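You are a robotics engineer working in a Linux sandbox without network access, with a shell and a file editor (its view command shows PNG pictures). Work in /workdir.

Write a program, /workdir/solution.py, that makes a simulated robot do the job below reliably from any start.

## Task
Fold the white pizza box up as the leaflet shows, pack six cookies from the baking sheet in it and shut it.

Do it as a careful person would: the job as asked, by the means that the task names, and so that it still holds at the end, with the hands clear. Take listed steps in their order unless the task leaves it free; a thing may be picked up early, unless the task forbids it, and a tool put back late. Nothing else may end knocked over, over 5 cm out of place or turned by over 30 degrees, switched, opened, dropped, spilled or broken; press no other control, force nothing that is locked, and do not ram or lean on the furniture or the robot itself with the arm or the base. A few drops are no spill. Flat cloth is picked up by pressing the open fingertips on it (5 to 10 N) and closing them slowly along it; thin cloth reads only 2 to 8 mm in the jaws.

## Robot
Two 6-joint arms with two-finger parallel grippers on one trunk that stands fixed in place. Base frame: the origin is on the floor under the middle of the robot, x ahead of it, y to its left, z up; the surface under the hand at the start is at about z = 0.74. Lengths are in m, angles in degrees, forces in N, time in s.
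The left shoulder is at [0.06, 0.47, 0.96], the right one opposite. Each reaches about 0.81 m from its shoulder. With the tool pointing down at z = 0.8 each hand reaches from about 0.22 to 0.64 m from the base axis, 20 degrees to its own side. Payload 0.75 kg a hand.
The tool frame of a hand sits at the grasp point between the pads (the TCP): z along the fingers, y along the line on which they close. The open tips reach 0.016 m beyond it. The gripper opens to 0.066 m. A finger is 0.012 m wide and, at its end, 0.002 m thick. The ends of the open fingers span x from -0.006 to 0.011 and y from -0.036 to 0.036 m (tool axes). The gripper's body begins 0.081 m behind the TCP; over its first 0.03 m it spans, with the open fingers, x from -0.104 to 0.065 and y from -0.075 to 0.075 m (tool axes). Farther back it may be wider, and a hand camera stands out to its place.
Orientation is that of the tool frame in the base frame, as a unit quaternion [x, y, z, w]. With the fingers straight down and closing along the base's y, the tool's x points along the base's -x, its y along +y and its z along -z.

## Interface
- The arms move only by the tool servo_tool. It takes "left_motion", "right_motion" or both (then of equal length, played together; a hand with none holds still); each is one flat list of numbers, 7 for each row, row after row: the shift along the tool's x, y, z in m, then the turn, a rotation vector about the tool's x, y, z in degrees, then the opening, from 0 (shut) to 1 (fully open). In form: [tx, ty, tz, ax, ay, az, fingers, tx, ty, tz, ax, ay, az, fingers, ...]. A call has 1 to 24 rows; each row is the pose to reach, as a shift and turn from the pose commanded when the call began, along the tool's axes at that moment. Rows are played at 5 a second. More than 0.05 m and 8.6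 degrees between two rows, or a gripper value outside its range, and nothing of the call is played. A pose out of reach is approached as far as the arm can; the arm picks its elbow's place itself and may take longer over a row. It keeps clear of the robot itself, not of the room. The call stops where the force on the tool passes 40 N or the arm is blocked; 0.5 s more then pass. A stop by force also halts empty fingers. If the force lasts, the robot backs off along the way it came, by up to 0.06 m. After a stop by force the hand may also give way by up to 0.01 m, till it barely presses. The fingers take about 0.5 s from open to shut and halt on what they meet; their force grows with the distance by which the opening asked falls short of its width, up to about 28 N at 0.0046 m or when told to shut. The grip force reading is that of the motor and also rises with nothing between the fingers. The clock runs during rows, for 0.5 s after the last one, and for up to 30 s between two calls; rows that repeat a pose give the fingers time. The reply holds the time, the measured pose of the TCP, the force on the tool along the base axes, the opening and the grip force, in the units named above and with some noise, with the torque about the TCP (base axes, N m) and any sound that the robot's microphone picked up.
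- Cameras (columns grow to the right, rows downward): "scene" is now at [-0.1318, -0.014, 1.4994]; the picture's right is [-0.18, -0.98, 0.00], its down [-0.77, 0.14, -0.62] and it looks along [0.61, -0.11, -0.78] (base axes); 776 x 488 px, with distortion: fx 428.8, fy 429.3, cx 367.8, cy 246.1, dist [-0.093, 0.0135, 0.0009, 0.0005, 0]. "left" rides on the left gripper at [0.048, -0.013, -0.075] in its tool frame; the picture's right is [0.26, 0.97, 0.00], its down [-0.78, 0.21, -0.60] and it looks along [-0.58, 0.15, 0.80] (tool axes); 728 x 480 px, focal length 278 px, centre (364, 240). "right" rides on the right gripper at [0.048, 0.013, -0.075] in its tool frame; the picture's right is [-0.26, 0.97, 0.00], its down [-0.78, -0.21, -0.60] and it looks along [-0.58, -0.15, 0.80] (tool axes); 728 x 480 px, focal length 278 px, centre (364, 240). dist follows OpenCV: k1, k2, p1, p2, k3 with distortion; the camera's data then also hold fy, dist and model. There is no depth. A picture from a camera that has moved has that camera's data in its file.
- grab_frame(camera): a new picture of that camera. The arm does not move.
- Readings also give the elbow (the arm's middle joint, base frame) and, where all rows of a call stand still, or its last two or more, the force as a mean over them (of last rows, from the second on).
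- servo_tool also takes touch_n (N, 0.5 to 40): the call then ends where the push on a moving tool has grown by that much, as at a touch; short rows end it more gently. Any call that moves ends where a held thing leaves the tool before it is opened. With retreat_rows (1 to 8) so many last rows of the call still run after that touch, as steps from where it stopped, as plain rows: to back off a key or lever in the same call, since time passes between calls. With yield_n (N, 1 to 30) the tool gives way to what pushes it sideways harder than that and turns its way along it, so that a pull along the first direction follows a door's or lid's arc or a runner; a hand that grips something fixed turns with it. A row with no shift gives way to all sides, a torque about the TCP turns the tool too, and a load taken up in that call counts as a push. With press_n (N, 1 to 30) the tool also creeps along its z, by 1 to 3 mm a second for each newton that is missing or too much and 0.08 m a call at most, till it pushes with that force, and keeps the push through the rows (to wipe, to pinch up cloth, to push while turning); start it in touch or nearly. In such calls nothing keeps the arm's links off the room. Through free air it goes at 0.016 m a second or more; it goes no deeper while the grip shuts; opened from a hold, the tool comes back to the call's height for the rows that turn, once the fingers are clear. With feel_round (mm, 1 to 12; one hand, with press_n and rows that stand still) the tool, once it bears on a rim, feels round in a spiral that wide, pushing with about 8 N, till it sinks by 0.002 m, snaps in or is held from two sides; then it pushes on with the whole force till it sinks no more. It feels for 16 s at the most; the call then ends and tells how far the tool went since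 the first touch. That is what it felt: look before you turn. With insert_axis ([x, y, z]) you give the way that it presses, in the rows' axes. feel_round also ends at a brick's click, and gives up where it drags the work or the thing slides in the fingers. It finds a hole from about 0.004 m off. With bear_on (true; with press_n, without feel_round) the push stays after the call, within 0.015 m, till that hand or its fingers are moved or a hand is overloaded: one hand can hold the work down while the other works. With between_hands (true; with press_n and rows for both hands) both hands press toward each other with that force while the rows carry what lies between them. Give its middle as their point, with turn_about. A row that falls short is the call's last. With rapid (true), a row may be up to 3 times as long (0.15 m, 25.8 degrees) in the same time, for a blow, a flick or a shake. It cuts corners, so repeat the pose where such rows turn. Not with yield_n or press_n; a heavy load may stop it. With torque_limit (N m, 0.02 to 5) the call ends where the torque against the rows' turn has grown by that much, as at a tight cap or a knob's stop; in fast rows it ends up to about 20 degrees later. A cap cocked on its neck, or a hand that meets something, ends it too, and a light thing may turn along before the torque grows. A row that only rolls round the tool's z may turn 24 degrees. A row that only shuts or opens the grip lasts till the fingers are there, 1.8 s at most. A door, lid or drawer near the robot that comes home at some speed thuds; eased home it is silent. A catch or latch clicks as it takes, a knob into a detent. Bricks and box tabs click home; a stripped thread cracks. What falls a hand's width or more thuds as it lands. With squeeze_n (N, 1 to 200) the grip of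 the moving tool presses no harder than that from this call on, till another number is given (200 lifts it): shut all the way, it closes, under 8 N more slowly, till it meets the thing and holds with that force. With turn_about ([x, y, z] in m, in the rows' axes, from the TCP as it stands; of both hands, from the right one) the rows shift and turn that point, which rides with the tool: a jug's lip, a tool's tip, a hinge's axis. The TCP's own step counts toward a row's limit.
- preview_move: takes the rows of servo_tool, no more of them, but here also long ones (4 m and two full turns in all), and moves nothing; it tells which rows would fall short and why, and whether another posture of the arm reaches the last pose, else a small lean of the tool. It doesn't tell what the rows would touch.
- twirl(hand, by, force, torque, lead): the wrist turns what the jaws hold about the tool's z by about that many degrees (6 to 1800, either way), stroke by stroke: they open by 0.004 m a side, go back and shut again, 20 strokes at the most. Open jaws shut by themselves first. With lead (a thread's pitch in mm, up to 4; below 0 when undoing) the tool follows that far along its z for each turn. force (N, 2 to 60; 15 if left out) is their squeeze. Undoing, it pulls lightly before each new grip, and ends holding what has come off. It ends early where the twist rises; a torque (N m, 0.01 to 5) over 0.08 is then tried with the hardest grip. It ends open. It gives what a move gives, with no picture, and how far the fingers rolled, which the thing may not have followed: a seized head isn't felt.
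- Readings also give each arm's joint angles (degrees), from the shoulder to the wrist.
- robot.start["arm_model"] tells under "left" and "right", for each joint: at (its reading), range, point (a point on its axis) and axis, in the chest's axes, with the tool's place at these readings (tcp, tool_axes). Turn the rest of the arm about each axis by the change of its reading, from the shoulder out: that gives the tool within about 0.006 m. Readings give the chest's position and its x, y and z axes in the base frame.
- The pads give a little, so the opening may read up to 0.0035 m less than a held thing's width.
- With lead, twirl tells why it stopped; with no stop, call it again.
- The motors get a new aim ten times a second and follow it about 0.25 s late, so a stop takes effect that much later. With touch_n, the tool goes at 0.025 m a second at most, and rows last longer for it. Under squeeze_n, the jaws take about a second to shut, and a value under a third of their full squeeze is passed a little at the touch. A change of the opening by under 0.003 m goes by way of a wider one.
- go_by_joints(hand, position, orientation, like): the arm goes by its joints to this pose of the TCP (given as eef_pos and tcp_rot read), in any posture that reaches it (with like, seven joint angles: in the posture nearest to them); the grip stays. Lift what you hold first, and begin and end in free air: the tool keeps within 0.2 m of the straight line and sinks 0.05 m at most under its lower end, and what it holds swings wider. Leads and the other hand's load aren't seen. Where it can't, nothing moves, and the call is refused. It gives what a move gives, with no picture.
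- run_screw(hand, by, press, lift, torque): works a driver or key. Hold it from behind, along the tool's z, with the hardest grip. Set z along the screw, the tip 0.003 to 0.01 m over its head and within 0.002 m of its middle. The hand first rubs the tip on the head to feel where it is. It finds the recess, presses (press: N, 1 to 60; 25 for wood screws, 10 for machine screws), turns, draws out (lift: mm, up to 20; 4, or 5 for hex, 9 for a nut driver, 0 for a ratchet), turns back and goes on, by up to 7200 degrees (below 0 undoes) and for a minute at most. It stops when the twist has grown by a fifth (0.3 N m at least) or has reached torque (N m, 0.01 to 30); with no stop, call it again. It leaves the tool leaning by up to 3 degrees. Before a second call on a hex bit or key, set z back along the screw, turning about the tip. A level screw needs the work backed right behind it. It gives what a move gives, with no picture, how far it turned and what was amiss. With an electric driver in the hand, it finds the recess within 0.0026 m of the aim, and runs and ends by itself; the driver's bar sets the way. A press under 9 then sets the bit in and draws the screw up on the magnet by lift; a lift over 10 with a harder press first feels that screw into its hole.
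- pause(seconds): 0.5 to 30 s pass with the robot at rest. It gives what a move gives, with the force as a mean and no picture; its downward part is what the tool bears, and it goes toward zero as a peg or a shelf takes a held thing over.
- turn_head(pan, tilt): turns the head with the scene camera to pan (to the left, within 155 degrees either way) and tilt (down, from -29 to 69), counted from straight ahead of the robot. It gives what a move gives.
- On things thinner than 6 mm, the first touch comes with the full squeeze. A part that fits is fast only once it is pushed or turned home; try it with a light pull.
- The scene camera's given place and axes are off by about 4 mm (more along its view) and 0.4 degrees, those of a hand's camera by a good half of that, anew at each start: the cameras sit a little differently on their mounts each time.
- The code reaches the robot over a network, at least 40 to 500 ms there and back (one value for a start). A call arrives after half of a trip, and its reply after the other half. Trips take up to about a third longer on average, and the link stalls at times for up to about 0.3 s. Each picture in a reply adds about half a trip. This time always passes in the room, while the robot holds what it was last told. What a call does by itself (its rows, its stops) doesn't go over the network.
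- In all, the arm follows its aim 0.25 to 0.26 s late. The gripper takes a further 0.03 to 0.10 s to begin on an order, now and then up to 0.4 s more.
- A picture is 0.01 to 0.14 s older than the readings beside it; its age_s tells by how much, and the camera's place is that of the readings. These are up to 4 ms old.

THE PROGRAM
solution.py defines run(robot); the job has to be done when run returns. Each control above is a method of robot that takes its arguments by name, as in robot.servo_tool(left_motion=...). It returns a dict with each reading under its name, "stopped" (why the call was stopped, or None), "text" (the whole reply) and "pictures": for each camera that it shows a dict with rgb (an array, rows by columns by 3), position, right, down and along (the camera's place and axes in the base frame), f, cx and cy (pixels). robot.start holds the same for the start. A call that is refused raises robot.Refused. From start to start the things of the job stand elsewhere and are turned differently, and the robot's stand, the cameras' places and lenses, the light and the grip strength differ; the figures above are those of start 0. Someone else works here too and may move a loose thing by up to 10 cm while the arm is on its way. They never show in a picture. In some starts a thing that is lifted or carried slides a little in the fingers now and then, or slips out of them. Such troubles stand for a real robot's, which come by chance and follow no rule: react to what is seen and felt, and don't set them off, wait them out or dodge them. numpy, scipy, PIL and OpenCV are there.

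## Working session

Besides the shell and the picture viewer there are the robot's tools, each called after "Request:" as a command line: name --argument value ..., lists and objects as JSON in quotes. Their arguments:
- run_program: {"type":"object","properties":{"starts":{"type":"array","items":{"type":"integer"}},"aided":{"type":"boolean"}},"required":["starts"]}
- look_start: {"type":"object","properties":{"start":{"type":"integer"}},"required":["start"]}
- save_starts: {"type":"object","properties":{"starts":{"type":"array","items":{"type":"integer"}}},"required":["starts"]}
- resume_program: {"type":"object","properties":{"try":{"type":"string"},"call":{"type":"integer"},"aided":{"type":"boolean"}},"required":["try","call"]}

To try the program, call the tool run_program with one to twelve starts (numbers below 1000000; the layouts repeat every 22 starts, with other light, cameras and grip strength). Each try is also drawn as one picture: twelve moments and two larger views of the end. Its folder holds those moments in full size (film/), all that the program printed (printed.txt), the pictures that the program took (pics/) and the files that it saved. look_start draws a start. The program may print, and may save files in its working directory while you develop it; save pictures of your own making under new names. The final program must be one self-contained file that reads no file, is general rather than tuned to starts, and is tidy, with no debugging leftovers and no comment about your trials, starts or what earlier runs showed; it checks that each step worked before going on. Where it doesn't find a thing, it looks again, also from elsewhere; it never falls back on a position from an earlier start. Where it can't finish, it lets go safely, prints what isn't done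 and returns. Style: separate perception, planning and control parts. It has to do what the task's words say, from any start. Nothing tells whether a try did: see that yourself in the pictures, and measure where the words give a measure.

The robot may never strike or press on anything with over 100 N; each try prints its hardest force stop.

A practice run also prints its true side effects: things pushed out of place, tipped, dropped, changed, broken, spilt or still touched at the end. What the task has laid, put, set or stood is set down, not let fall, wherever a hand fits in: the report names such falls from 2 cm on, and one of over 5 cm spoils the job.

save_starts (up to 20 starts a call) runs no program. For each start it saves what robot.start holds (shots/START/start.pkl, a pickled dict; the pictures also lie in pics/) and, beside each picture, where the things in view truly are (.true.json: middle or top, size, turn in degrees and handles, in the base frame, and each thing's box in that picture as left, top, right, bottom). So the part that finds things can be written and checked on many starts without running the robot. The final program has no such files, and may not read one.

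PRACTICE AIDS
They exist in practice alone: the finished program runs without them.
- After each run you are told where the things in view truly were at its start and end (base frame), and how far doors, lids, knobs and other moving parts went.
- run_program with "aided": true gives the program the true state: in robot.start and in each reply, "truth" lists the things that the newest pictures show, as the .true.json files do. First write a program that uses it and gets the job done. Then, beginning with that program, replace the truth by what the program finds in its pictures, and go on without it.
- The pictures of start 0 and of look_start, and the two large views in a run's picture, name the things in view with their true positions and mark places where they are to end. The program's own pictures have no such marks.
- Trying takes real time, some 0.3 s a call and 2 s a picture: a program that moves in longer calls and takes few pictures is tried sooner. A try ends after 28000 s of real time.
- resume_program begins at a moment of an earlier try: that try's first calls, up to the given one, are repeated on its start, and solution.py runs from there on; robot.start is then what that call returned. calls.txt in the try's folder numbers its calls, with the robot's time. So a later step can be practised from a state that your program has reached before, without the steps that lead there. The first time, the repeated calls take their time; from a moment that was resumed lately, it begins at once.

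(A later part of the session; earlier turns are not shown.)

```bash
cd /workdir && cat src/d_planning.py
```

```text
# ============================================================================
# Planning
# ============================================================================
# Each `..._poses(box, option)` gives the poses of one manoeuvre; the Planner picks the option and the box's place.

SENSES = (1, -1)
SIDES = ("right side", "left side")
SLOTS = [(-52, 32), (52, 32), (0, 56), (0, -6), (-52, -36), (52, -36)]      # the cookies' places in the box, mm


def upright(axes, sense):
    """Fingers down along these axes' z and closing along their x."""
    return axes @ tool_axes(-UP, vec(sense, 0, 0))


def outward(arm, point):
    return unit(vec(*(point - arm.joints.shoulder)[:2], 0))


def leaning_poses(arm, box, option):
    """Shut fingers at a point (mm on the box), leaning away from the shoulder to reach it."""
    point, lean, yaw = option
    tip = box.at(*point)
    pose = Pose(tip, turn(cross(outward(arm, tip), UP) * lean) @ box.axes @ rot_z(yaw) @ DOWN, 0)
    return [pose] if point[2] > 5 else [shifted(pose, UP * 0.06), pose._replace(press=15)]


class Lever:
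    """Lifts a flap off the table: one finger pins the card inside the crease, the other squeezes
    the flap's free edge, and the hand rolls about the pinning finger."""

    def __init__(self, box, name, option):
        self.along, self.sense = option
        self.origin, self.axes = box.hinge(name)
        self.length = PANELS[name].length * MM
        self.angle = max(box.angles[name], 0)
        self.inset = self.rise = self.twist = 0.0
        out, up = self.card(self.angle, self.length)
        self.inset = min(0.026, 0.063 + max(0, up - 0.012) * 0.12 - out)

    def card(self, angle, radius):
        """A point of the flap's underside, outward and upward from the pinning fingertip."""
        return (self.inset + radius * cos(angle) + HALF_CARD * sin(angle),
                radius * sin(angle) - HALF_CARD * (1 + cos(angle)))

    def pose(self, roll, width, above=0.0, inward=0.0):
        axes = upright(self.axes @ rot_y(-roll) @ rot_z(self.twist), self.sense)
        pin = vec(-self.inset - inward, self.along, self.rise + above + HALF_CARD + 2 * MM * max(0, sin(roll)))
        return Pose(self.origin + self.axes @ pin + axes[:, 1] * self.sense * (width / 2 + MM), axes, width, 0,
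                    -self.sense * (width / 2 + 2 * MM))

    def width_at(self, angle, roll):
        out, up = self.card(angle, np.linspace(0, self.length, 193))
        height = up * cos(roll) - out * sin(roll)
        reach = out * cos(roll) + up * sin(roll) - np.maximum(0, height - 0.012) * 0.12
        return (reach[height >= 0].max() if (height >= 0).any() else reach[-1]) - 2 * MM

    def stroke(self, first_roll, peak, most_roll):
        """Rolls of the hand and widths of the jaws that keep the edge at one spot of the finger."""
        out, up = self.card(self.angle, self.length)
        spot = max(0, up * cos(first_roll) - out * sin(first_roll)) if self.angle >= 2 else 0
        steps = []
        for angle in np.arange(self.angle, peak, 0.5):
            out, up = self.card(angle, self.length)
            roll = math.degrees(math.atan2(up, out) - math.asin(min(1, spot / math.hypot(out, up))))
            if steps and (roll > most_roll or angle - roll > 88):
                break
            steps.append((max(roll, first_roll) + 1e-4 * len(steps), self.width_at(angle, roll), angle))
        return np.array(steps).T

    def most_roll(self, arm):
        angles = None
        for roll in range(0, 44, 2):
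            angles, miss = arm.joints.inverse(*self.pose(roll, 0.05)[:2], angles)
            if roll > 20 and (miss > 1e-4 or not 14 < angles[4] - arm.errors[4] < 123 or angles[2] < 30):
                return roll - 2
        return 42


def lever_poses(box, option):
    lever = Lever(box.bent({option[0]: 0}), option[0], option[1:])
    return ([lever.pose(0, OPEN, 0.03), lever.pose(-2.6, OPEN)._replace(press=15)]
            + [lever.pose(roll, 0.055) for roll in (14, 21, 27, 33, 39)])


def overbend_poses(box, option):
    """Pinch a half raised flap from its free edge and swing it well past upright."""
    name, start, peak, along, sense = option
    origin, axes = box.hinge(name)
    length, now = PANELS[name].length * MM, max(box.angles[name], start - 17)
    outset = 0.6 * length * (cos(now) - cos(start))

    def pose(angle, rise, opening):
        flap = axes @ rot_y(-angle)
        return Pose(origin + axes @ vec(outset, along, rise) + flap[:, 0] * (length - 0.019),
                    tool_axes(-flap[:, 0], flap[:, 2] * sense), opening)

    grip = pose(start, length * (sin(now) - sin(start)), 0.046)
    return [backed(grip, 0.03), grip] + [pose(angle, min(i, 2) * MM, 0)
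                                         for i, angle in enumerate(np.linspace(start, peak, 9)) if i]


def flatten_poses(box, option):
    """Push an upright wing over by its top edge with the shut fingers, nearly flat onto the lid."""
    name, along, yaw = option
    origin, axes = box.hinge(name)
    return [Pose(origin + axes @ vec(np.interp(angle, [90, 120, 150], [0, 3.5, 7]) * MM, along,
                                     HALF_CARD * abs(cos(angle)))
                 + (axes @ rot_y(-angle))[:, 0] * PANELS[name].length * MM, axes @ rot_z(yaw) @ DOWN, 0,
                 np.interp(angle, [85, 105, 130, 155], [5, 9, 9, 4]), 0)
            for angle in np.linspace(box.angles[name], 163, 13)]


def ear_angles(box, name):
    """An ear swings well past square; a front ear has to spring back far enough to lie against the front wall."""
    return np.linspace(box.angles[name], 165 if "back" in name else 151, 9)


def ear_poses(box, option):
    """Pinch an ear from above and swing it in."""
    name, sense = option
    origin, axes = box.bent({PANELS[name].parent: 86}).hinge(name)
    up = axes[:, 1] * np.sign(axes[2, 1])
    ears = [axes @ rot_y(-angle) for angle in ear_angles(box, name)]
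    poses = [Pose(origin + ear[:, 0] * 0.044 + up * 0.009, tool_axes(-up, ear[:, 2] * sense), 0) for ear in ears]
    return [backed(poses[0], 0.031, opening=0.035), poses[0]._replace(opening=0.035)] + poses[1:]


def wall_poses(box, option):
    """Pinch a side wall from above: `along` is toward the lid, `tip_in` and `tip_back` lean the hand."""
    name, along, sense, tip_in, tip_back = option
    origin, axes = box.hinge(name)
    toward_lid = np.sign(axes[:, 1] @ box.axes[:, 1])
    outset = 0 if tip_in else 0.028 * cos(box.angles[name])
    grip = Pose(origin + axes @ vec(outset, along * toward_lid, 0.022 if tip_in else 0.027),
                upright(axes @ rot_y(tip_in) @ rot_x(-tip_back * toward_lid), sense), 0.05,
                10 if tip_back else None)
    return [backed(grip, 0.04, press=None), grip]


def front_pose(box, point, lean, width, along, sense, sideways=0):
    """The inner fingertip at `point` (inward and up from the front crease), the other `width` outside it."""
    origin, axes = box.hinge("front")
    tool = upright(axes @ rot_y(lean) @ rot_x(sideways), sense)
    return Pose(origin + axes @ vec(-point[0], along, point[1]) + tool[:, 1] * sense * (width / 2 + MM), tool, width)


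def scoop_poses(box, option):
    """Slip one finger under the lifted front of the blank and raise it."""
    peak, along, sense = option
    points = [(-125, 30), (-122, 4), (-87, 4)] + [(-87 * cos(a) - 3 * sin(a), max(4, 87 * sin(a) - 3 * cos(a)))
                                                  for a in np.linspace(10, peak, 7)]
    poses = [front_pose(box, vec(*point) * MM, 44, -2 * MM, along, sense) for point in points]
    return [shifted(pose, -pose.axes[:, 1] * sense * 0.034, opening=OPEN) for pose in poses]


def on_inner_wall(front, bend, radius):
    """A point of the inner wall's outer face, when it is bent by `bend` against the front wall."""
    return sum(length * MM * vec(-cos(angle), sin(angle)) for length, angle in (
        (48.2, front), (6.9, front + min(bend * 0.85, 90)), (radius, front + bend), (1.5, front + bend - 90)))


# The roll of the inner wall: its bend, where the finger bears on it (mm), and the hand's lean.
ROLL = [(0, 36, 35), (22, 35, 33), (45, 33, 30), (68, 32, 27), (90, 32, 24), (105, 31, 21), (120, 30, 18),
        (135, 29, 13), (150, 28, 7)]


def roll_poses(box, option):
    """One finger stands the front up and rolls the inner wall over, while the other comes to back the front wall.

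    The last four poses take the wall low down, where the fingers can slide its tabs over the bottom to their slots.
    """
    last_lean, along, sense, sideways = option
    front, bent = box.angles["front"], box.angles["rim"] + box.angles["inner"]

    def pose(point, lean, width):
        return front_pose(box, point, lean, width, along, sense, sideways)

    squeeze = [pose(vec(x, z) * MM, last_lean - 2, width * MM)
               for x, z, width in ((30, 20, 30), (30, 9, 30), (16, 9, 14), (8, 10, 6))]
    if bent > 150 and front > 80:
        return [pose(vec(0.035, 0.075), last_lean, 0.05), pose(vec(0.035, 0.02), last_lean, 0.05)] + squeeze
    if bent < 60:
        edge = on_inner_wall(front, bent, 47)
        poses = [pose(edge + vec(-14, -4) * MM, 40, 0.012), pose(edge + vec(-12, -18) * MM, 40, 0.012),
                 pose(on_inner_wall(front + 4, bent, 38), 40, 0.012),
                 pose(on_inner_wall((front + 90) / 2, bent, 38), 38, 0.012)]
    else:
        poses = [pose(on_inner_wall(front, bent, 26) + vec(0, rise), 21, OPEN) for rise in (0.035, 0.003)]
        for angle in np.linspace(front, 90, 4)[1:]:
            point = on_inner_wall(angle, bent, 31)
            width = (point - 0.0482 * vec(-cos(angle), sin(angle))) @ vec(cos(21), sin(21))
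            poses.append(pose(point, 21, width + 0.006))
    for bend, radius, lean in ROLL:
        if bent < 60 or bend > bent:
            point, lean = on_inner_wall(90, max(bend, bent), radius), max(lean, last_lean)
            tight = (point[0] + HALF_CARD) / cos(lean) + np.interp(bend, [105, 150], [14, 3]) * MM
            poses.append(pose(point, lean, 0.03 if bend < 10 else 0.06 if bend <= 90 else tight))
    return poses + squeeze


def lock_poses(box, option):
    """Press on the rim of the rolled wall, so that its tabs go home."""
    along, lean, sideways, sense = option
    origin, axes = box.hinge("front")
    pose = Pose(origin + axes @ vec(-0.006, along, 0.051),
                axes @ rot_y(-lean) @ rot_x(sideways) @ tool_axes(-UP, vec(0, sense, 0)), 0)
    return [shifted(pose, UP * 0.02), pose._replace(press=10, lever=0)]


def cookie_poses(arm, top, option):
    lean, yaw, flip = option
    x, y, _ = outward(arm, top)
    axes = rot_z(math.degrees(math.atan2(y, x)) + yaw) @ rot_y(-lean) @ rot_z(flip) @ DOWN
    grip = Pose(top + UP * (MM - COOKIE_HEIGHT / 2) + axes[:, 2] * 0.006, axes, 0.054)
    return [shifted(grip, UP * 0.065), grip]


def tray_balls(box, cookies):
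    """The tray's walls and these cookies, as points that a finger may come fairly close to."""
    line = np.linspace(-95, 95, 25)
    plan = [point for u in line for point in [(96, u), (-96, u), (u, -95), (u, -101)] + [(u, 98)] * int(abs(u) > 38)]
    points = [box.middle + np.array([(x, y, z) for x, y in plan for z in (30, 47)]) @ box.axes.T * MM]
    ring = np.radians(np.arange(0, 360, 20))
    points += [top + np.c_[np.cos(ring), np.sin(ring), np.full(18, -0.2)] * 0.021 for top in cookies]
    points = np.concatenate(points)
    return np.c_[points, np.full(len(points), -0.006)][None]


def slot_tops(box):
    return [box.at(x, y, 1.5) + UP * COOKIE_HEIGHT for x, y in SLOTS]


def anchor_poses(box, option):
    """Hold the tray down by the front wall's rim."""
    lean, sideways, x = option
    pose = Pose(box.at(x, -99 + 5.5 * cos(lean), 49.7 + 5.5 * sin(lean)),
                box.axes @ rot_y(sideways) @ rot_x(lean) @ rot_z(-90) @ DOWN, 0)
    return [shifted(pose, UP * 0.02), pose._replace(press=10, lever=0)]


def on_lid(box, back, slope, x, reach, z):
    return box.bent({"back": back, "lid": slope - back}).point("lid", x, 150 + reach, z)


def raise_lid_poses(box, option):
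    """Pinch the near wing and swing the lid up."""
    lean, sense = option
    back, first = box.angles["back"], box.angles["back"] + box.angles["lid"]
    poses = [Pose(on_lid(box, back + (slope - first) * 0.75, slope, 92, 115, 27),
                  upright(box.axes @ rot_x(np.interp(slope, [0, 45, 100], [0, lean * 0.8, lean])), sense), 0)
             for slope in np.linspace(first, lean + 50, 9)]
    return [backed(poses[0], 0.029, opening=0.04), poses[0]._replace(opening=0.04)] + poses[1:]


def sweep_poses(box, option):
    """Push the half raised lid over the tray from behind, with the shut fingers, till it stands ajar."""
    lean, yaw = option
    axes, poses = box.axes @ rot_x(-lean) @ rot_z(yaw) @ DOWN, []
    for slope in np.r_[np.linspace(box.angles["back"] + box.angles["lid"] - 5, 138, 10), 145, 152, 159]:
        behind = 1.5 + np.interp(slope, [90, 170], [5, 2]) + 22 * math.tan(math.radians(max(0, 115 - lean - slope)))
        poses.append(Pose(on_lid(box, min(88, slope - box.angles["lid"]), slope, -40,
                                 np.interp(slope, [60, 125], [170, 105]), -behind), axes, 0))
    return [shifted(poses[0], box.axes @ vec(0, 0.03, 0.02))] + poses


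def backstop_poses(box, option):
    """Stand both open fingers behind the top of the back wall."""
    lean, x, yaw = option
    axes = box.axes @ rot_x(-lean) @ rot_z(yaw) @ DOWN
    return [Pose(box.at(x, y, z), axes, 0.06) for y, z in ((140, 50), (135, 33), (108, 35 + lean / 4))]


def tuck_poses(box, option):
    """One finger bears on the lid while the other, on the flap's face, steers the flap in behind the front wall."""
    lean, sideways, x, sense = option
    axes = rot_y(sideways) @ rot_x(lean) @ tool_axes(-UP, vec(0, sense, 0))
    loose, slant = min(box.angles["flap"], 80), axes[1:, 1] * sense
    span = min(60, 30 * sin(loose) / (slant @ vec(sin(18), cos(18))))
    poses = []
    for ajar, flap, ahead, above in [(18, loose, 3, 35), (18, loose, 3, 0), (17, (loose + 108) / 2, 0, 0),
                                     (15.5, 108, 0, 0), (12, 108, 0, 0), (9, 106, 0, 0), (8.5, 106, 12, 0),
                                     (7, 106, 22, 0), (3.5, 106, 22, 0), (-1.2, 106, 22, 0)]:
        forward, top = vec(-cos(ajar), sin(ajar)), vec(sin(ajar), cos(ajar))
        face = forward * sin(flap) + top * cos(flap)
        outer = np.linalg.solve([top, face], [1.5 + 5 * abs(sin(sideways)) - span * top @ slant, 1.5])
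        middle = vec(101.5, 48.5) + (192.5 + ahead) * forward + outer + above * top + span * slant / 2
        poses.append(Pose(box.at(x, *middle), box.axes @ axes, (span - 2) * MM))
    return poses


class Plan(namedtuple("Plan", "cost arm build option")):
    def poses(self, box):
        return self.build(box, self.option)

    def body(self, box, index=-1):
        pose = self.poses(box)[index]
        return self.arm.body(self.arm.joints.inverse(pose.tip, pose.axes)[0], 0)


def gap_between(body, other):
    gaps = [np.linalg.norm(ours[:, None, :3] - theirs[:, :3], axis=2) - ours[:, None, 3] - theirs[:, 3]
            for ours, theirs in zip(body, other)]
    return min(gap.min() for gap in gaps)


def cheapest(plans):
    return min(plans, key=lambda plan: plan.cost)


class Planner:
    """Chooses among the ways to do a manoeuvre by their strain: under 10 is easy, from 100 on out of reach."""

    def __init__(self, table, left, right):
        self.table, self.left, self.right = table, left, right

    def strain(self, arm, poses, obstacle=None, bound=math.inf, among_things=False):
        postures, angles, cost = [], None, 0
        for pose in poses:
            angles, miss = arm.joints.inverse(pose.tip, pose.axes, angles)
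            if miss > MM:
                return 100 + miss * 1e3
            _, shoulder, elbow, _, wrist, spin = angles
            cost = max(cost, 0.02 * abs(spin) + max(0, abs(spin) - 140) + 5 * max(0, wrist - 120)
                       + 3 * (max(0, 16 - wrist + arm.errors[4]) + max(0, 32 - elbow) + max(0, shoulder - 66)))
            if cost >= bound:
                return cost
            postures.append(angles)
        worst = 0
        for pose, angles in zip(poses, postures):
            body = arm.body(angles, 0.05 if pose.opening is None else pose.opening)
            worst = max(worst, -2e3 * self.clearance(body, pose, obstacle, among_things))
            if cost + worst >= bound:
                break
        return cost + worst

    def clearance(self, body, pose, obstacle, among_things):
        true = body[0]
        radius, height = true[:, 3], true[:, 2] - TABLE
        low = body[..., 2] - body[..., 3] < PLATE_TOP + 0.03
        bulk = body[..., 3] + 0.02 * (np.arange(len(true)) == BLOCK_END)
        gaps = [(height - radius)[8:].min() - 0.028,
                (body[..., 0] - bulk - PLATE_EDGE + MM)[low].min(initial=1),
                (self.table.distance("standing", true) + 0.3 * height - radius)[height < 0.3].min(initial=1) + 0.01]
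        if not among_things:
            beside = np.maximum(0, self.table.distance("things", true) + 0.008)
            gaps.append((np.hypot(beside, np.maximum(0, height - 0.022)) - radius).min())
        if pose.press:
            gaps.append(self.table.distance("edge", true[[0, 4]]).min() - 0.012)
        if obstacle is not None:
            gaps.append(gap_between(body, obstacle) - 0.012)
        return min(gaps)

    def choose(self, arm, box, build, options, obstacle=None, step=0.7, among_things=False):
        """The least strained option; each later one counts `step` more."""
        best, bound = None, math.inf
        for rank, option in enumerate(options):
            if rank * step >= bound:
                break
            cost = self.strain(arm, build(box, option), obstacle, bound - rank * step, among_things)
            if cost + rank * step < bound:
                best, bound = Plan(cost, arm, build, option), cost + rank * step
        return best

    def either_arm(self, plan_for):
        plan = plan_for(self.right)
        return plan if plan.cost < 8 else cheapest([plan, plan_for(self.left)])

    def leaning(self, arm, box, points, yaws, least=0):
        options = [(point, lean, yaw) for lean in range(least, 46, 5) for point in points for yaw in yaws]
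        return self.choose(arm, box, functools.partial(leaning_poses, arm), options, step=0.2)

    def pin(self, arm, box, y):
        return self.leaning(arm, box, [(x, y, 1.5) for x in (0, 40, -40)], (180, 0, 90, -90))

    def lever(self, box, name):
        spots = (0, 0.02, -0.02, 0.04, -0.04) + ((0.052, -0.052) if "wing" in name else (0.06, -0.06))
        options = list(itertools.product([name], spots, SENSES))
        return self.either_arm(lambda arm: self.choose(arm, box, lever_poses, options))

    def overbend(self, box, name, quick=False):
        now = box.angles[name]
        starts = {max(now, start) for start in ((66,) if quick else (58, 66, 74, 82, 90))}
        options = sorted(itertools.product([name], starts, (136,) if quick else range(136, 115, -5),
                                           (0, 0.03, -0.03, 0.055, -0.055), SENSES),
                         key=lambda o: 0.8 * max(0, o[1] - 17 - now) + 0.15 * o[1] - o[2] + 40 * abs(o[3]))
        return self.either_arm(lambda arm: self.choose(arm, box, overbend_poses, options, step=0.08))

    def flatten(self, box, name):
        options = list(itertools.product([name], (0, 0.03, -0.03), (0, 180)))
        return self.either_arm(lambda arm: self.choose(arm, box, flatten_poses, options))

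    def ear(self, box, name):
        def plan_for(arm):
            return self.choose(arm, box, ear_poses, [(name, sense) for sense in SENSES])
        return plan_for(self.right) if "back" in name else self.either_arm(plan_for)

    def scoop(self, box):
        """The right hand lifts the blank by a side wall, and the left scoops the front up."""
        lifts = [("right side", along, sense, tip_in, 0) for tip_in in (3, 10) for along in (0.06, 0.04)
                 for sense in SENSES]
        lift = self.choose(self.right, box, wall_poses, lifts)
        options = list(itertools.product((96, 85, 75), (0.04, 0.02), SENSES))
        return lift, self.choose(self.left, box, scoop_poses, options, lift.body(box))

    def roll(self, box, quick=False):
        """The right hand holds a side wall down, the left rolls the front, and the right then locks it."""
        def awkward(option):
            return 2.5 * option[0] - 0.3 * option[3] + 30 * (0.05 - option[1])

        options = sorted(itertools.product((0, 4, 8), (0.05, 0.02), SENSES, (0, -15, -30, -42)), key=awkward)
        holds = [self.choose(self.right, box, wall_poses, [(name, along, sense, -3, lean)])
                 for name in SIDES for along, lean in ((0.055, 25), (0.03, 20)) for sense in SENSES]
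        holds = [hold for hold in holds if hold.cost < 15] or [cheapest(holds)]
        best = None
        for rank, hold in enumerate(holds[:2] if quick else holds):
            if best is None or best[0] > 0.7 * rank + 5:
                roll = self.choose(self.left, box, roll_poses, options[:12] if quick else options, hold.body(box), 0.4)
                roll = roll._replace(cost=roll.cost + awkward(roll.option))
                lock = self.lock(box, roll.body(box))
                cost = hold.cost + roll.cost + lock.cost + 0.7 * rank
                best = (cost, hold, roll, lock) if best is None or cost < best[0] else best
        return best[1:]

    def lock(self, box, obstacle):
        options = [(along, lean, sideways, sense) for lean in (20, 30)
                   for along, sideways in ((-0.07, 0), (-0.07, 15), (-0.08, 25), (-0.08, 35)) for sense in SENSES]
        return self.choose(self.right, box, lock_poses, options, obstacle)

    def cookie(self, arm, top, obstacle, leans, flips=(180, 0)):
        options = [(lean, yaw, flip) for lean in leans for yaw in (0, 20, -20, 45, -45, 70, -70, 90, -90)
                   if lean == 0 or abs(yaw) < 50 for flip in (flips if lean else (180, 0))]
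        return self.choose(arm, top, functools.partial(cookie_poses, arm), options, obstacle, 0.05, True)

    def packing_cost(self, box):
        """How hard the first and the farthest places in the tray are for the left hand, or else for the right."""
        tops, cost = slot_tops(box), 0
        for i in (0, 2, 4):
            obstacle = tray_balls(box, tops[:i])
            by_left = self.cookie(self.left, tops[i], obstacle, range(0, 31, 10)).cost
            if by_left > 6:
                by_left = min(by_left, 4 + self.cookie(self.right, tops[i], obstacle, range(0, 31, 10)).cost)
            cost += by_left
        return cost

    def anchor(self, box):
        return self.choose(self.left, box, anchor_poses, list(itertools.product((35, 42), (0, 15), (0, 30))))

    def raise_lid(self, box, obstacle):
        return self.choose(self.right, box, raise_lid_poses, list(itertools.product((45, 38, 30, 22), SENSES)), obstacle)

    def sweep(self, box):
        options = list(itertools.product((38, 30, 22, 15), (90, -90, 180, 0)))
        return self.choose(self.right, box, sweep_poses, options)

    def backstop(self, box, obstacle):
        options = list(itertools.product((10, 20, 30), (0, 25), (90, -90)))
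        return self.choose(self.right, box, backstop_poses, options, obstacle)

    def tuck(self, box, obstacle):
        options = [(lean, sideways, x, sense) for lean, sideways in ((12, 0), (16, 0), (16, 12), (20, 12), (20, 24))
                   for x in (25, 50) for sense in SENSES]
        return self.choose(self.left, box, tuck_poses, options, obstacle, 0.3)

    def closing_cost(self, box):
        anchor, ajar = self.anchor(box), box.bent({"back": 30, "lid": 4})
        sweep = self.sweep(ajar)
        tuck = self.tuck(box, sweep.body(ajar))
        plans = [anchor, self.raise_lid(box, anchor.body(box)), sweep, tuck, self.backstop(box, tuck.body(box, 3))]
        return sum(max(0, plan.cost - 3) for plan in plans)

    def carry(self, box, goal):
        """A grip on a side wall that works both here and at the goal."""
        def both_ends(start, option):
            return wall_poses(start, option) + wall_poses(goal, option)[::-1]

        options = [(name, along, sense, 0, 0) for along in (0, 0.03, -0.03, 0.06, -0.06)
                   for name in SIDES if box.angles[name] > 60 for sense in SENSES]
        if not options:
            return self.either_arm(lambda arm: self.drag(arm, box, goal))
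        return self.either_arm(lambda arm: self.choose(arm, box, both_ends, options))

    def drag(self, arm, box, goal):
        """The flat blank has no wall to hold it by: it is slid along under the fingertips."""
        def both_ends(start, option):
            hover, down = leaning_poses(arm, start, option)
            return [hover, down, shifted(down, goal.middle - start.middle)]

        options = [((0, y, 1.5), lean, yaw) for y in (80, 50) for lean in (0, 15) for yaw in (0, 180, 90)]
        return self.choose(arm, box, both_ends, options)

    def crowding(self, box):
        """A cost for touching other things or hanging over the table's edge."""
        origins, axes = box.frames()
        points = np.einsum("nij,nj->ni", axes[EDGE_PANEL], EDGE_POINT) + origins[EDGE_PANEL]
        room = self.table.distance("things", points[points[:, 2] < TABLE + 0.035]).min()
        return 1e3 * (max(0, 0.006 - room) + max(0, 0.075 - self.table.distance("edge", box.middle)))

    def place(self, box, cost_at):
        """A nearby place where `cost_at` is low, with the plan to carry the box there; None if it is best left."""
        best, bound = None, cost_at(box) + self.crowding(box) - 5
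        if bound < 8:
            return None
        turnable = any(box.angles[name] > 60 for name in SIDES)
        places = [(2 + 25 * math.hypot(x - box.x, y - box.y) + 0.04 * abs(yaw - box.yaw) + 0.1 * abs(yaw - 180), x, y, yaw)
                  for x in np.arange(0.31, 0.5, 0.015) for y in box.y + np.arange(-0.21, 0.22, 0.015)
                  for yaw in (range(150, 211, 10) if turnable else [box.yaw])]
        tried = 0
        for cost, x, y, yaw in sorted(places):
            if cost >= bound or tried > 250:
                break
            goal = box.placed(x, y, yaw)
            cost += self.crowding(goal)
            if cost >= bound:
                continue
            tried += 1
            cost += max(0, cost_at(goal) - 5)
            for slip in (0.012, -0.012):
                if cost < bound:
                    cost += min(4, 0.3 * max(0, cost_at(box.placed(x + slip, y, yaw)) - 5))
            if cost < bound:
                carry = self.carry(box, goal)
                cost += max(0, carry.cost - 5)
                if cost < bound:
                    best, bound = carry, cost
        return best
```

```bash
cd /workdir && cat src/e_job.py
```

```text
# ============================================================================
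# The job
# ============================================================================

# A flat flap follows the finger only if that reaches the table and lies flat on its edge.
# These dips and twists of the hand are tried in turn.
FIRST_LIFTS = [(3.6, 0), (3.6, 1.3), (3.6, -1.3), (4.3, 0), (2.9, 0), (3.6, 2.6), (3.6, -2.6)]


class Unfinished(Exception):
    """A step could not be done in several tries."""


def front_guesses():
    """Shapes of the front wall with the inner wall anywhere from straight to rolled in."""
    return [{"front": front, "rim": bend * (0.4 + bend / 1700), "inner": bend * (0.6 - bend / 1700)}
            for front in range(0, 96, 5) for bend in range(0, 181, 10) if front > 25 or bend < 30]


def lid_guesses(flap, lowest=0, highest=186):
    """Shapes of the back wall and the lid, whose flap stands square once it is inside the tray."""
    return [{"lid": lid, "back": back, "flap": flap if back + lid < 170 else 90}
            for back in range(0, 91, 5) for lid in range(-6, 97, 4) if lowest <= back + lid <= highest]


class Job:
    def __init__(self, robot):
        self.link = Link(robot)
        self.arms = self.left, self.right = Arm(self.link, "left"), Arm(self.link, "right")
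        self.eyes = Eyes(self.link, self.arms)
        self.planner = Planner(self.eyes.table, self.left, self.right)
        self.misses = Counter()
        self.tray_placed = False

    @property
    def box(self):
        return self.eyes.box

    def angle(self, *names):
        return sum(self.box.angles[name] for name in names)

    def run(self):
        self.survey()
        self.calibrate()
        for name in sorted(SIDES, key=lambda side: self.raising_cost(side, self.box)):
            self.fold_up(name, 74)
        for name in ("left back ear", "right back ear", "left front ear", "right front ear"):
            self.fold_ear(name)
        self.fold_front()
        for name, goal in (("left wing", 88), ("flap", 52), ("right wing", 88)):
            self.fold_up(name, goal)
        self.pack()
        self.close_lid()

    # --- trying, looking and getting about ---

    def persist(self, what, done, act, tries, guesses=tuple):
        """Act until `done`; after a setback get clear, look afresh with these guesses, and go on from there."""
        for _ in range(tries):
            if done():
                return
            try:
                act()
            except Setback as setback:
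                print(f"{what}: {setback}")
                self.stand_clear()
                self.look_afresh(what, guesses())
        if not done():
            raise Unfinished(what)

    def stand_clear(self):
        for arm in self.arms:
            if not arm.parked:
                arm.withdraw()
        for arm in self.arms * 2:
            with contextlib.suppress(Setback):
                self.park(arm)

    def look_afresh(self, what, guesses):
        others = [angles_between(name, -2, 100, 4) for name in CREASES if self.angle(name) > 3
                  and name not in ("rim", "inner") and "ear" not in name
                  and not any(name in options[0] for options in guesses)]
        for y, more in ((None, []), (0, []), (200, []), (None, others), (100, others)):
            with contextlib.suppress(Setback):
                if y is not None:
                    height = (self.box.top() - TABLE) / MM + 90
                    plan = self.planner.leaning(self.right, self.box, [(x, y, height) for x in (0, 50, -50)], (180, 0))
                    self.travel(self.right, plan.poses(self.box)[0])
                self.eyes.look(None if y is None else self.right, list(guesses) + more, 6)
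                return
        raise Unfinished(f"{what}: the box cannot be made out")

    def travel(self, arm, pose, hold=1):
        height = TABLE + 0.25 if self.box is None else max(TABLE + 0.09, self.box.top() + 0.045)
        arm.travel(pose, height, hold)

    def park(self, arm):
        if not arm.parked:
            side = 1 if arm is self.left else -1
            self.travel(arm, Pose(vec(0.29, side * 0.46, 0.99), rot_z(-side * 30) @ DOWN, press=0), hold=0)
            arm.parked = True

    def make_way_for(self, arm):
        self.park(self.left if arm is self.right else self.right)

    def approach(self, plan, hover=None, alone=True):
        """Go to a plan's first pose, look again from there, and give its poses for the box as it is now."""
        if plan.cost >= 100:
            raise Setback("out of reach")
        if alone:
            self.make_way_for(plan.arm)
        for _ in range(3):
            before = self.box
            self.travel(plan.arm, (hover(before) if hover else plan.poses(before)[0])._replace(press=0))
            self.eyes.look(plan.arm)
            poses = plan.poses(self.box)
            if math.dist(before.middle, self.box.middle) < 0.012 and abs(before.yaw - self.box.yaw) < 4:
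                return poses
            if self.planner.strain(plan.arm, poses) > max(plan.cost, 10) + 15:
                break
        raise Setback("the box has been moved")

    def pinch(self, arm, pose, squeeze=200):
        arm.reach(pose._replace(press=0))
        if not 0.3 * MM < arm.shut(squeeze) < 6 * MM:
            raise Setback("the fingers missed the card")

    def arrange(self, cost_at):
        """Move the box, if need be, to where the next manoeuvre is easy."""
        plan = self.planner.place(self.box, cost_at)
        if plan is None:
            return
        arm, poses = plan.arm, self.approach(plan)
        if poses[1].press:
            arm.move([shifted(poses[1], UP * 8 * MM, press=0), shifted(poses[1], UP * MM, press=6, lever=0)])
            arm.move([shifted(poses[2], UP * MM, press=6)], step=0.006, hold=3)
            arm.move([shifted(arm.aim(), UP * rise, press=0) for rise in (0.004, 0.05)], hold=0)
            shift, spin = poses[2].tip - poses[1].tip, 0
        else:
            self.pinch(arm, poses[1])
            arm.move([shifted(poses[2], UP * MM, opening=0)], step=0.012, swing=3)
            arm.let_go(0.05, 0.04)
            spin = turn_of(poses[2].axes @ poses[1].axes.T)[2]
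            shift = poses[2].tip + rot_z(spin) @ (self.box.middle - poses[1].tip) - self.box.middle
        self.eyes.box = self.box.placed(self.box.x + shift[0], self.box.y + shift[1], self.box.yaw + spin)
        self.eyes.look(arm, give=5)

    # --- finding the blank and calibrating the arms ---

    def survey(self):
        for arm in self.arms:
            self.park(arm)
        for pan, tilt in ((-12, 54), (15, 54), (-35, 54), (-12, 42)):
            self.link.call("turn_head", pan=pan, tilt=tilt)
            if self.eyes.find_blank():
                return
        raise Unfinished("finding the flat box")

    def calibrate(self):
        stations = {self.right: ([(0, 30, 190, 0, 0), (20, -60, 110, 0, 0), (-50, 20, 110, 70, 15), (40, 60, 110, -60, 0),
                                  (-30, 240, 110, -100, 0), (-20, 150, 120, 180, 10)], 30),
                    self.left: ([(0, -150, 190, 90, 0), (30, -190, 120, 90, 0), (0, -120, 120, 140, 25),
                                 (50, -150, 120, 40, 10), (0, -80, 140, 180, 15)], -128)}
        for arm, (views, tap_y) in stations.items():
            todo, calibration = itertools.cycle(views), self.eyes.calibrations[arm]
            self.persist(f"calibrating the {arm.hand} arm", lambda: len(calibration.sights) >= len(views) - 1,
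                         lambda: self.take_sight(arm, *next(todo)), 12)
            self.persist(f"touching down with the {arm.hand} hand", lambda: calibration.taps,
                         lambda: self.take_tap(arm, tap_y), 3)

    def take_sight(self, arm, x, y, z, yaw, lean):
        points = [(x + dx, y + dy, z) for dy in (0, 40, -40) for dx in (0, 45, -45)]
        plan = self.planner.leaning(arm, self.box, points, [yaw + 180], lean)
        if plan.cost < 30:
            self.make_way_for(arm)
            self.travel(arm, plan.poses(self.box)[0]._replace(opening=OPEN))
            before = self.box
            self.eyes.look()
            if math.dist(before.middle, self.box.middle) < 3 * MM and abs(before.yaw - self.box.yaw) < 0.7:
                self.eyes.box = before
            self.eyes.sight(arm)

    def take_tap(self, arm, y):
        down = self.approach(self.planner.pin(arm, self.box, y))[1]
        arm.move([shifted(down, UP * 9 * MM, press=0)])
        for depth in vec(0, 4, 8) * MM:
            arm.move([shifted(down, -UP * depth, press=12, lever=0)], step=0.005, hold=2)
            if arm.true_pose().tip[2] > down.tip[2] - depth - 3 * MM:
                break
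        self.eyes.calibrations[arm].tap(down.tip[2])
        arm.move([shifted(down, UP * rise, press=0) for rise in (0.004, 0.03)])

    # --- sides, wings and flap ---

    def raising_cost(self, name, box):
        cost = self.planner.lever(box, name).cost if box.angles[name] < 48 else 0
        if name != "flap":
            cost += self.planner.overbend(box.bent({name: max(60, box.angles[name])}), name, quick=True).cost
        return cost

    def fold_up(self, name, goal):
        def act():
            now = self.angle(name)
            if now >= 72 and "wing" in name:
                self.arrange(lambda box: self.planner.flatten(box, name).cost)
                return self.flatten(name)
            self.arrange(functools.partial(self.raising_cost, name))
            plan = self.planner.overbend(self.box, name) if now >= 48 else None
            if plan and now >= plan.option[1] - 17:
                return self.overbend(plan, name)
            return self.lever_up(name)

        self.persist(f"folding the {name} up", lambda: self.angle(name) >= goal, act, 16,
                     lambda: [angles_between(name, 0, 110)])

    def lever_up(self, name):
        plan = self.planner.lever(self.box, name)
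        arm, lever = plan.arm, Lever(self.box, name, plan.option[1:])
        hover = lever.pose(0, OPEN, 0.012)
        here = arm.aim()
        if math.dist(here.tip, hover.tip) > 0.04 or np.linalg.norm(turn_of(here.axes.T @ hover.axes)) > 10:
            self.approach(plan, lambda box: Lever(box, name, plan.option[1:]).pose(0, OPEN, 0.02))
            lever = Lever(self.box, name, plan.option[1:])
        try:
            self.stroke(arm, lever, name)
        except Stopped:
            self.misses[name, "force"] += 1
        here = arm.aim()
        arm.move([shifted(here, UP * 4 * MM, press=0), shifted(here, UP * 6 * MM, opening=OPEN),
                  lever.pose(0, OPEN, 0.012)], hold=0)
        highest = 14 if lever.angle < 3 else 50 if lever.angle < 12 else 85
        self.eyes.look(arm, [angles_between(name, max(0, lever.angle - 5), highest, 2)])
        self.misses[name] += self.angle(name) < 3

    def stroke(self, arm, lever, name):
        """One roll of the hand; the flap springs part of the way back after it."""
        flat, low = lever.angle < 3, lever.angle < 7.5
        dip, lever.twist = FIRST_LIFTS[self.misses[name] % len(FIRST_LIFTS)] if flat else (0, 0)
        roll = -dip if flat else -2.4 if low else -1.7
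        press = (17 if flat else 16 if low else 15) * max(0.7, 0.88 ** self.misses[name, "force"])
        self.seat(arm, lever, roll, press)
        far = lever.axes[:, 0] @ outward(arm, lever.origin)
        inward = MM * (4 + 2 * far if flat else 2 + 2 * max(0, far) * low)
        peak = 26 + lever.angle if flat else 95 if lever.angle < 12 else 125
        rolls, widths, _ = lever.stroke(roll, peak, lever.most_roll(arm))
        grip = max(widths[-1] - (0.021 if flat else 0.014), 0.012)

        def pose(angle, shift, force):
            return lever.pose(angle, np.interp(angle, rolls, widths), 0, shift)._replace(opening=grip, press=force)

        def load(angle):
            return press + max(0, angle) * (0.45 if flat else 0.17)

        if flat:
            arm.move([pose(roll, 0, press)], hold=3, squeeze_n=8)
        arm.move([pose(roll, inward, press)], hold=2 if flat else 3, squeeze_n=14 if flat else 9 if low else 7)
        slid = np.clip(widths[0] - arm.width(), -4 * MM, (12 if flat else 4) * MM)
        widths, inward = widths - slid, inward - max(0, slid - 4 * MM) / 2
        end = rolls[-1]
        up = (np.r_[roll + 0.4 * np.arange(1, 7), np.arange(roll + 3.4, end - 0.5, 1.2), end] if flat
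              else np.r_[roll + 1, roll + 2.5, np.arange(roll + 4.5, end - 1, 3), end])
        arm.move([pose(angle, inward, load(angle)) for angle in up], hold=1 if flat else 4)
        down = np.linspace(end, roll + 3, int(end / 6) + 2)[1:]
        arm.move([pose(angle, 0, load(angle) * min(1, 0.2 + angle / 20)) for angle in down]
                 + [lever.pose(roll + 3, widths[0], MM)._replace(opening=grip), lever.pose(roll + 3, OPEN, MM)])

    def seat(self, arm, lever, roll, press):
        """Set the open fingers down astride the flap, and find the height at which they press as wanted."""
        arm.reach(lever.pose(roll, OPEN, 5 * MM))
        arm.move([lever.pose(roll, OPEN)._replace(press=0.77 * press)])
        true = arm.true_pose()
        pin = true.tip - true.axes[:, 1] * lever.sense * (arm.width() / 2 + MM)
        lever.rise = np.clip(pin[2] - lever.origin[2] - HALF_CARD, -3 * MM, 3 * MM)
        for wanted in (0.8 * press, press):
            force = arm.reading("force")[2]
            if wanted == press and press - 1 < force < 30:
                break
            lever.rise += MM * (np.clip((force - 28) / 4, 0, 2) - np.clip((wanted + 1 - force) / 3, 0, 2))
            arm.move([lever.pose(roll, OPEN)._replace(press=press)])

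    def overbend(self, plan, name):
        arm, poses = plan.arm, self.approach(plan)
        start, peak = plan.option[1:3]
        self.pinch(arm, poses[1])
        arm.move(poses[2:], step=0.012, swing=6, hold=2)
        self.link.wait(20 if name in SIDES else 12)
        arm.move([pose for pose, angle in zip(poses[:1:-1], np.linspace(peak, start, 9)) if angle > 0.6 * peak], hold=0)
        arm.let_go(0.04, 0.03)
        self.eyes.look(arm, [angles_between(name, 50, 100)])

    def flatten(self, name):
        plan = self.planner.flatten(self.box, name)
        arm, poses = plan.arm, self.approach(plan, lambda box: shifted(plan.poses(box)[0], UP * 0.012))
        arm.reach(shifted(poses[0], UP * 4 * MM, press=0))
        arm.move(poses[:1])
        arm.move(poses[1:], hold=2)
        self.link.wait(3)
        arm.move([shifted(pose, UP * 4 * MM, press=0) for pose in poses[-2:2:-1]]
                 + [shifted(poses[3], UP * 0.035, press=0)], hold=0)
        self.eyes.look(arm, [angles_between(name, 65, 112)])

    # --- ears and front ---

    def fold_ear(self, name):
        pinned = "back" in name

        def cost_at(box):
            return self.planner.ear(box, name).cost + (self.planner.pin(self.left, box, -150).cost if pinned else 0)

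        def act():
            if not (pinned and self.left.press):
                self.unpin()
                self.arrange(cost_at)
            if pinned and not self.left.press:
                down = self.approach(self.planner.pin(self.left, self.box, -150))[1]
                self.left.move([shifted(down, UP * 8 * MM, press=0)])
                self.left.move([shifted(down, UP * MM, press=10, lever=0)], step=0.003)
            plan = self.planner.ear(self.box, name)
            if pinned and plan.cost > 15 and not self.misses[name]:
                self.misses[name] += 1
                return self.unpin()
            arm, poses = plan.arm, self.approach(plan, alone=not pinned)
            self.pinch(arm, poses[1], 12)
            arm.move(poses[2:], step=0.012, swing=8, hold=2)
            self.link.wait(6)
            swung = ear_angles(self.box, name)[1:]
            arm.move([pose for pose, angle in zip(poses[2:], swung) if angle > 80][::-1], hold=0)
            arm.let_go(0.03, 0.035)
            self.eyes.look(arm, [angles_between(name, 50, 115)], 5)

        self.persist(f"folding the {name} in", lambda: self.angle(name) >= (76 if pinned else 70), act, 6,
                     lambda: [angles_between(name, 0, 130)])

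    def unpin(self):
        if self.left.press:
            here = self.left.aim()
            self.left.move([shifted(here, UP * rise, press=0) for rise in (0.003, 0.07)], hold=0)

    def fold_front(self):
        def act():
            if self.angle("front") < 28:
                self.arrange(lambda box: sum(plan.cost for plan in self.planner.scoop(box)))
                self.scoop_front()
            else:
                self.arrange(lambda box: sum(plan.cost for plan in self.planner.roll(box, quick=True)))
                self.roll_front()

        def locked():
            return self.link.clicks and self.angle("front") > 83 and self.angle("rim", "inner") > 160

        self.persist("folding the front wall and locking it", locked, act, 9, lambda: [front_guesses()])

    def scoop_front(self):
        lift, scoop = self.planner.scoop(self.box)
        grip = self.approach(lift)[1]
        poses = scoop.poses(self.box)
        self.pinch(self.right, grip)
        grip = grip._replace(opening=0)
        self.right.move([shifted(grip, UP * 0.036)], step=0.012)
        self.travel(self.left, poses[0])
        self.left.move(poses[1:3], step=0.012)
        self.right.move([shifted(grip, UP * MM)], step=0.012)
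        self.left.move(poses[3:7], step=0.02)
        self.left.move(poses[7:], step=0.02, hold=3)
        self.left.move([poses[-2], poses[-3], backed(poses[-3], 0.05)], hold=0)
        self.right.let_go(0.055, 0.04)
        self.eyes.look(self.left, [angles_between("front", 0, 70)], 5)

    def roll_front(self):
        hold, roll, _ = self.planner.roll(self.box)
        left, right = self.left, self.right
        grip = self.approach(hold)[1]
        self.pinch(right, grip)
        right.move([shifted(grip, -UP * MM, opening=0, lever=0)], hold=2)
        self.eyes.look(give=6)
        poses = self.approach(roll, alone=False)
        way, self.link.clicks = poses[:-4], 0
        left.move(way[1:5], step=0.008, swing=4, squeeze_n=200)
        for first in range(5, len(way), 2):
            left.push(way[first:first + 2], step=0.008, swing=4)
        self.squeeze_front(poses[-4:])
        right.move([grip._replace(opening=0, press=0)])
        right.let_go(0.055, 0.04)
        self.eyes.box = self.box.bent({"front": 90, "rim": 90, "inner": 88, "left side": 89, "right side": 89})
        for attempt in range(4):
            with contextlib.suppress(Setback):
                self.eyes.look(right)
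            if attempt:
                self.squeeze_front(roll.poses(self.box)[-4:])
            self.press_front_home()
            if self.link.clicks:
                break
        left.let_go(0.04, 0.06)
        self.eyes.look(left, [front_guesses()])

    def squeeze_front(self, poses):
        """Shut the rolled wall between the left hand's fingers, and keep it so with a light grip."""
        for attempt in range(4):
            self.left.push(poses[:2] if attempt == 0 else poses[1:2], step=0.005, swing=4, hold=2, squeeze_n=200)
            self.left.reach(poses[1])
            self.left.push(poses[2:], step=0.004)
            if 0.006 < self.left.shut() < 0.0105:
                self.left.move([self.left.aim()], hold=2, squeeze_n=9)
                return
        raise Setback("the inner wall did not roll in")

    def press_front_home(self):
        """Press on the rim while the other hand's grip eases, until the tabs click into their slots."""
        left, right = self.left, self.right
        with contextlib.suppress(Setback):
            above, down = self.approach(self.planner.lock(self.box, left.body()), alone=False)
            right.reach(shifted(down, UP * 5 * MM, press=0))
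            for press, squeeze in ((10, 9), (18, 9), (25, 9), (25, 5), (29, 3)):
                left.move([left.aim()], squeeze_n=squeeze)
                right.move([down._replace(press=press)], hold=2)
                if self.link.clicks or right.true_pose().tip[2] < down.tip[2] - 5 * MM:
                    break
            if self.link.clicks:
                left.move([left.aim()._replace(opening=0.03)], hold=3)
        here = right.aim()
        right.move([shifted(here, UP * 3 * MM, press=0), shifted(here, UP * 0.035 + self.box.axes[:, 1] * 0.06)])

    # --- cookies ---

    def packed(self):
        return [top for top in self.eyes.cookies if self.box.holds(top)]

    def pack(self):
        self.persist("placing the tray for packing", lambda: self.tray_placed, self.place_tray, 3)
        self.persist("packing six cookies", lambda: len(self.packed()) >= 6, self.pack_one, 20)

    def place_tray(self):
        self.arrange(lambda box: self.planner.packing_cost(box) + self.planner.closing_cost(box))
        self.tray_placed = True

    def take_stock(self):
        for arm in self.arms:
            self.park(arm)
        self.eyes.count_cookies(self.eyes.look().views[0])

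    def pack_one(self):
        """Bring one cookie to the next free place; if neither hand can do so alone, hand it on by way of the tray."""
        self.take_stock()
        inside, slots = self.packed(), slot_tops(self.box)
        free = [slot for slot in slots if all(math.dist(slot, top) > 0.032 for top in inside)]
        loose = sorted((top for top in self.eyes.cookies if not self.box.holds(top)), key=lambda top: top[1])
        if len(inside) >= 6:
            return
        if not free or not loose:
            raise Setback("no cookie or no room for one can be seen")
        relayed = [top for top in inside if math.dist(top, slots[-1]) < 0.032]
        walls = tray_balls(self.box, [top for top in inside if math.dist(top, slots[-1]) >= 0.032])
        ways = [(self.left, loose[0], free[0], 0), (self.right, loose[0], free[0], 2)]
        ways += [(self.right, top, free[0], -20) for top in relayed] or [(self.left, loose[0], free[-1], 12)]
        best = None
        for arm, top, slot, extra in ways:
            if best is None or best[0] > extra + 5:
                put = self.planner.cookie(arm, slot, walls, range(0, 36, 5))
                lean, _, flip = put.option
                take = self.planner.cookie(arm, top, walls, range(max(0, lean - 15), lean + 16, 5),
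                                           [flip] if lean else [180, 0])
                if best is None or extra + put.cost + take.cost < best[0]:
                    best = extra + put.cost + take.cost, take, top, put, self.box.local(slot)
        self.move_cookie(*best[1:])

    def move_cookie(self, take, top, put, slot):
        arm = take.arm
        self.travel(arm, take.poses(top)[0]._replace(opening=OPEN))
        seen = self.eyes.cookies_near(self.eyes.hand_view(arm)[0], top, 0.07)
        if not seen or math.dist(seen[0], top) > 0.025:
            raise Setback("the cookie is not where it was")
        above, grip = take.poses(seen[0])
        opening = 0.06 if self.box.holds(top) else OPEN
        arm.reach(shifted(grip, UP * 0.025, opening=opening))
        arm.reach(grip._replace(opening=opening))
        if not 0.045 < arm.shut(9, 0.04) < 0.053:
            raise Setback("the cookie is not between the fingers")
        rise = UP * COOKIE_RADIUS * abs(sin(put.option[0] - take.option[0]))
        self.travel(arm, put.poses(self.box.at(*slot) + rise)[0]._replace(opening=None))
        self.set_cookie_down(put, slot, rise)

    def set_cookie_down(self, put, slot, rise):
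        arm, before = put.arm, self.box
        view = None
        with contextlib.suppress(Setback):
            view = self.eyes.look(arm).views[1]
        if arm.width() < 0.044:
            raise Setback("the cookie has slipped out of the fingers")
        top = self.box.at(*slot) + rise
        if math.dist(before.middle, self.box.middle) > 0.012:
            self.travel(arm, put.poses(top)[0]._replace(opening=None))
        elif view:
            held = top + arm.true_pose().tip - put.poses(top)[1].tip
            for seen in self.eyes.cookies_near(view, held, 0.045)[:1]:
                top = top - np.clip(seen - held, -6 * MM, 6 * MM)
        above, down = (pose._replace(opening=None) for pose in put.poses(top))
        arm.move([above], hold=0)
        arm.reach(shifted(down, UP * 7 * MM), step=0.015)
        with contextlib.suppress(Stopped):
            arm.move([down], step=1.5 * MM, touch_n=6)
        here = arm.aim()
        arm.move([here._replace(opening=0.056)], hold=2)
        arm.move([shifted(here, UP * 0.065)], hold=0)

    # --- lid ---

    def close_lid(self):
        flap = self.angle("flap")

        def act():
            if self.angle("back", "lid") < 20:
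                self.arrange(self.planner.closing_cost)
            self.anchor()
            if self.angle("back", "lid") < 20:
                self.raise_lid(flap)
            self.sweep_lid()
            self.tuck_lid(flap)

        self.persist("shutting the lid", lambda: self.angle("back", "lid") > 174 and self.angle("back") > 78, act, 4,
                     lambda: [lid_guesses(flap)])

    def anchor(self):
        down = self.approach(self.planner.anchor(self.box))[1]
        self.left.reach(shifted(down, UP * 5 * MM, press=0))
        self.left.move([down])

    def raise_lid(self, flap):
        poses = self.approach(self.planner.raise_lid(self.box, self.left.body()), alone=False)
        self.pinch(self.right, poses[1], 8)
        self.right.move(poses[2:], step=0.015, swing=5, hold=5)
        self.link.wait(5)
        self.right.move(poses[-2:4:-1], step=0.02, hold=0)
        self.right.let_go(0.03, 0.05)
        self.eyes.box = self.box.bent({"back": 30})
        self.park(self.right)
        self.eyes.look(None, [lid_guesses(flap, 0, 100)])

    def sweep_lid(self):
        poses = self.planner.sweep(self.box).poses(self.box)
        self.travel(self.right, poses[0])
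        for part in (poses[1:5], poses[5:8], poses[8:11]):
            self.right.move(part, step=0.015, hold=2)
        here = self.left.aim()
        self.left.move([shifted(here, UP * 3 * MM, press=0),
                        shifted(here, UP * 0.07 - self.box.axes[:, 1] * 0.08, press=0)], hold=0)
        self.right.move(poses[11:], step=0.01, hold=2)
        self.eyes.box = self.box.bent({"back": 90, "lid": 68})

    def tuck_lid(self, flap):
        left, right = self.left, self.right
        plan = self.planner.tuck(self.box, right.body())
        left.travel(plan.poses(self.box)[0], TABLE + 0.15)
        self.eyes.look(left, [lid_guesses(flap, 120, 169)])
        if self.angle("back", "lid") < 150:
            raise Setback("the wings did not go inside the tray")
        box = self.box
        poses, toward_lid = plan.poses(box), box.axes[:, 1]
        left.move(poses[:1])
        left.reach(poses[1], step=0.008)
        above, low, behind = self.planner.backstop(box, plan.body(box, 3)).poses(box)
        right.move([shifted(backed(right.aim(), 0.03), toward_lid * 0.04)], hold=0)
        right.travel(above, TABLE + 0.11, hold=0)
        right.move([low])
        right.reach(behind, step=0.008)
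        left.push(poses[2:3], step=0.005)
        for pose in poses[3:4] + poses[3:]:
            left.push([pose], step=0.005, hold=2)
        self.link.wait(20)
        left.move([shifted(left.aim(), UP * rise) for rise in (0.003, 0.08)], hold=0)
        right.move([shifted(right.aim(), toward_lid * back + UP * rise) for back, rise in ((0.01, 0), (0.03, 0.08))])
        self.eyes.box = box.bent({"back": 90, "lid": 90, "flap": 90})
        for arm in self.arms:
            self.park(arm)
        self.eyes.look(None, [lid_guesses(flap)])


def run(robot):
    job = Job(robot)
    try:
        job.run()
        print("Done: the box is folded, packed with six cookies and shut.")
    except (Unfinished, Setback) as reason:
        print(f"Not done: {reason}.")
    job.stand_clear()
```

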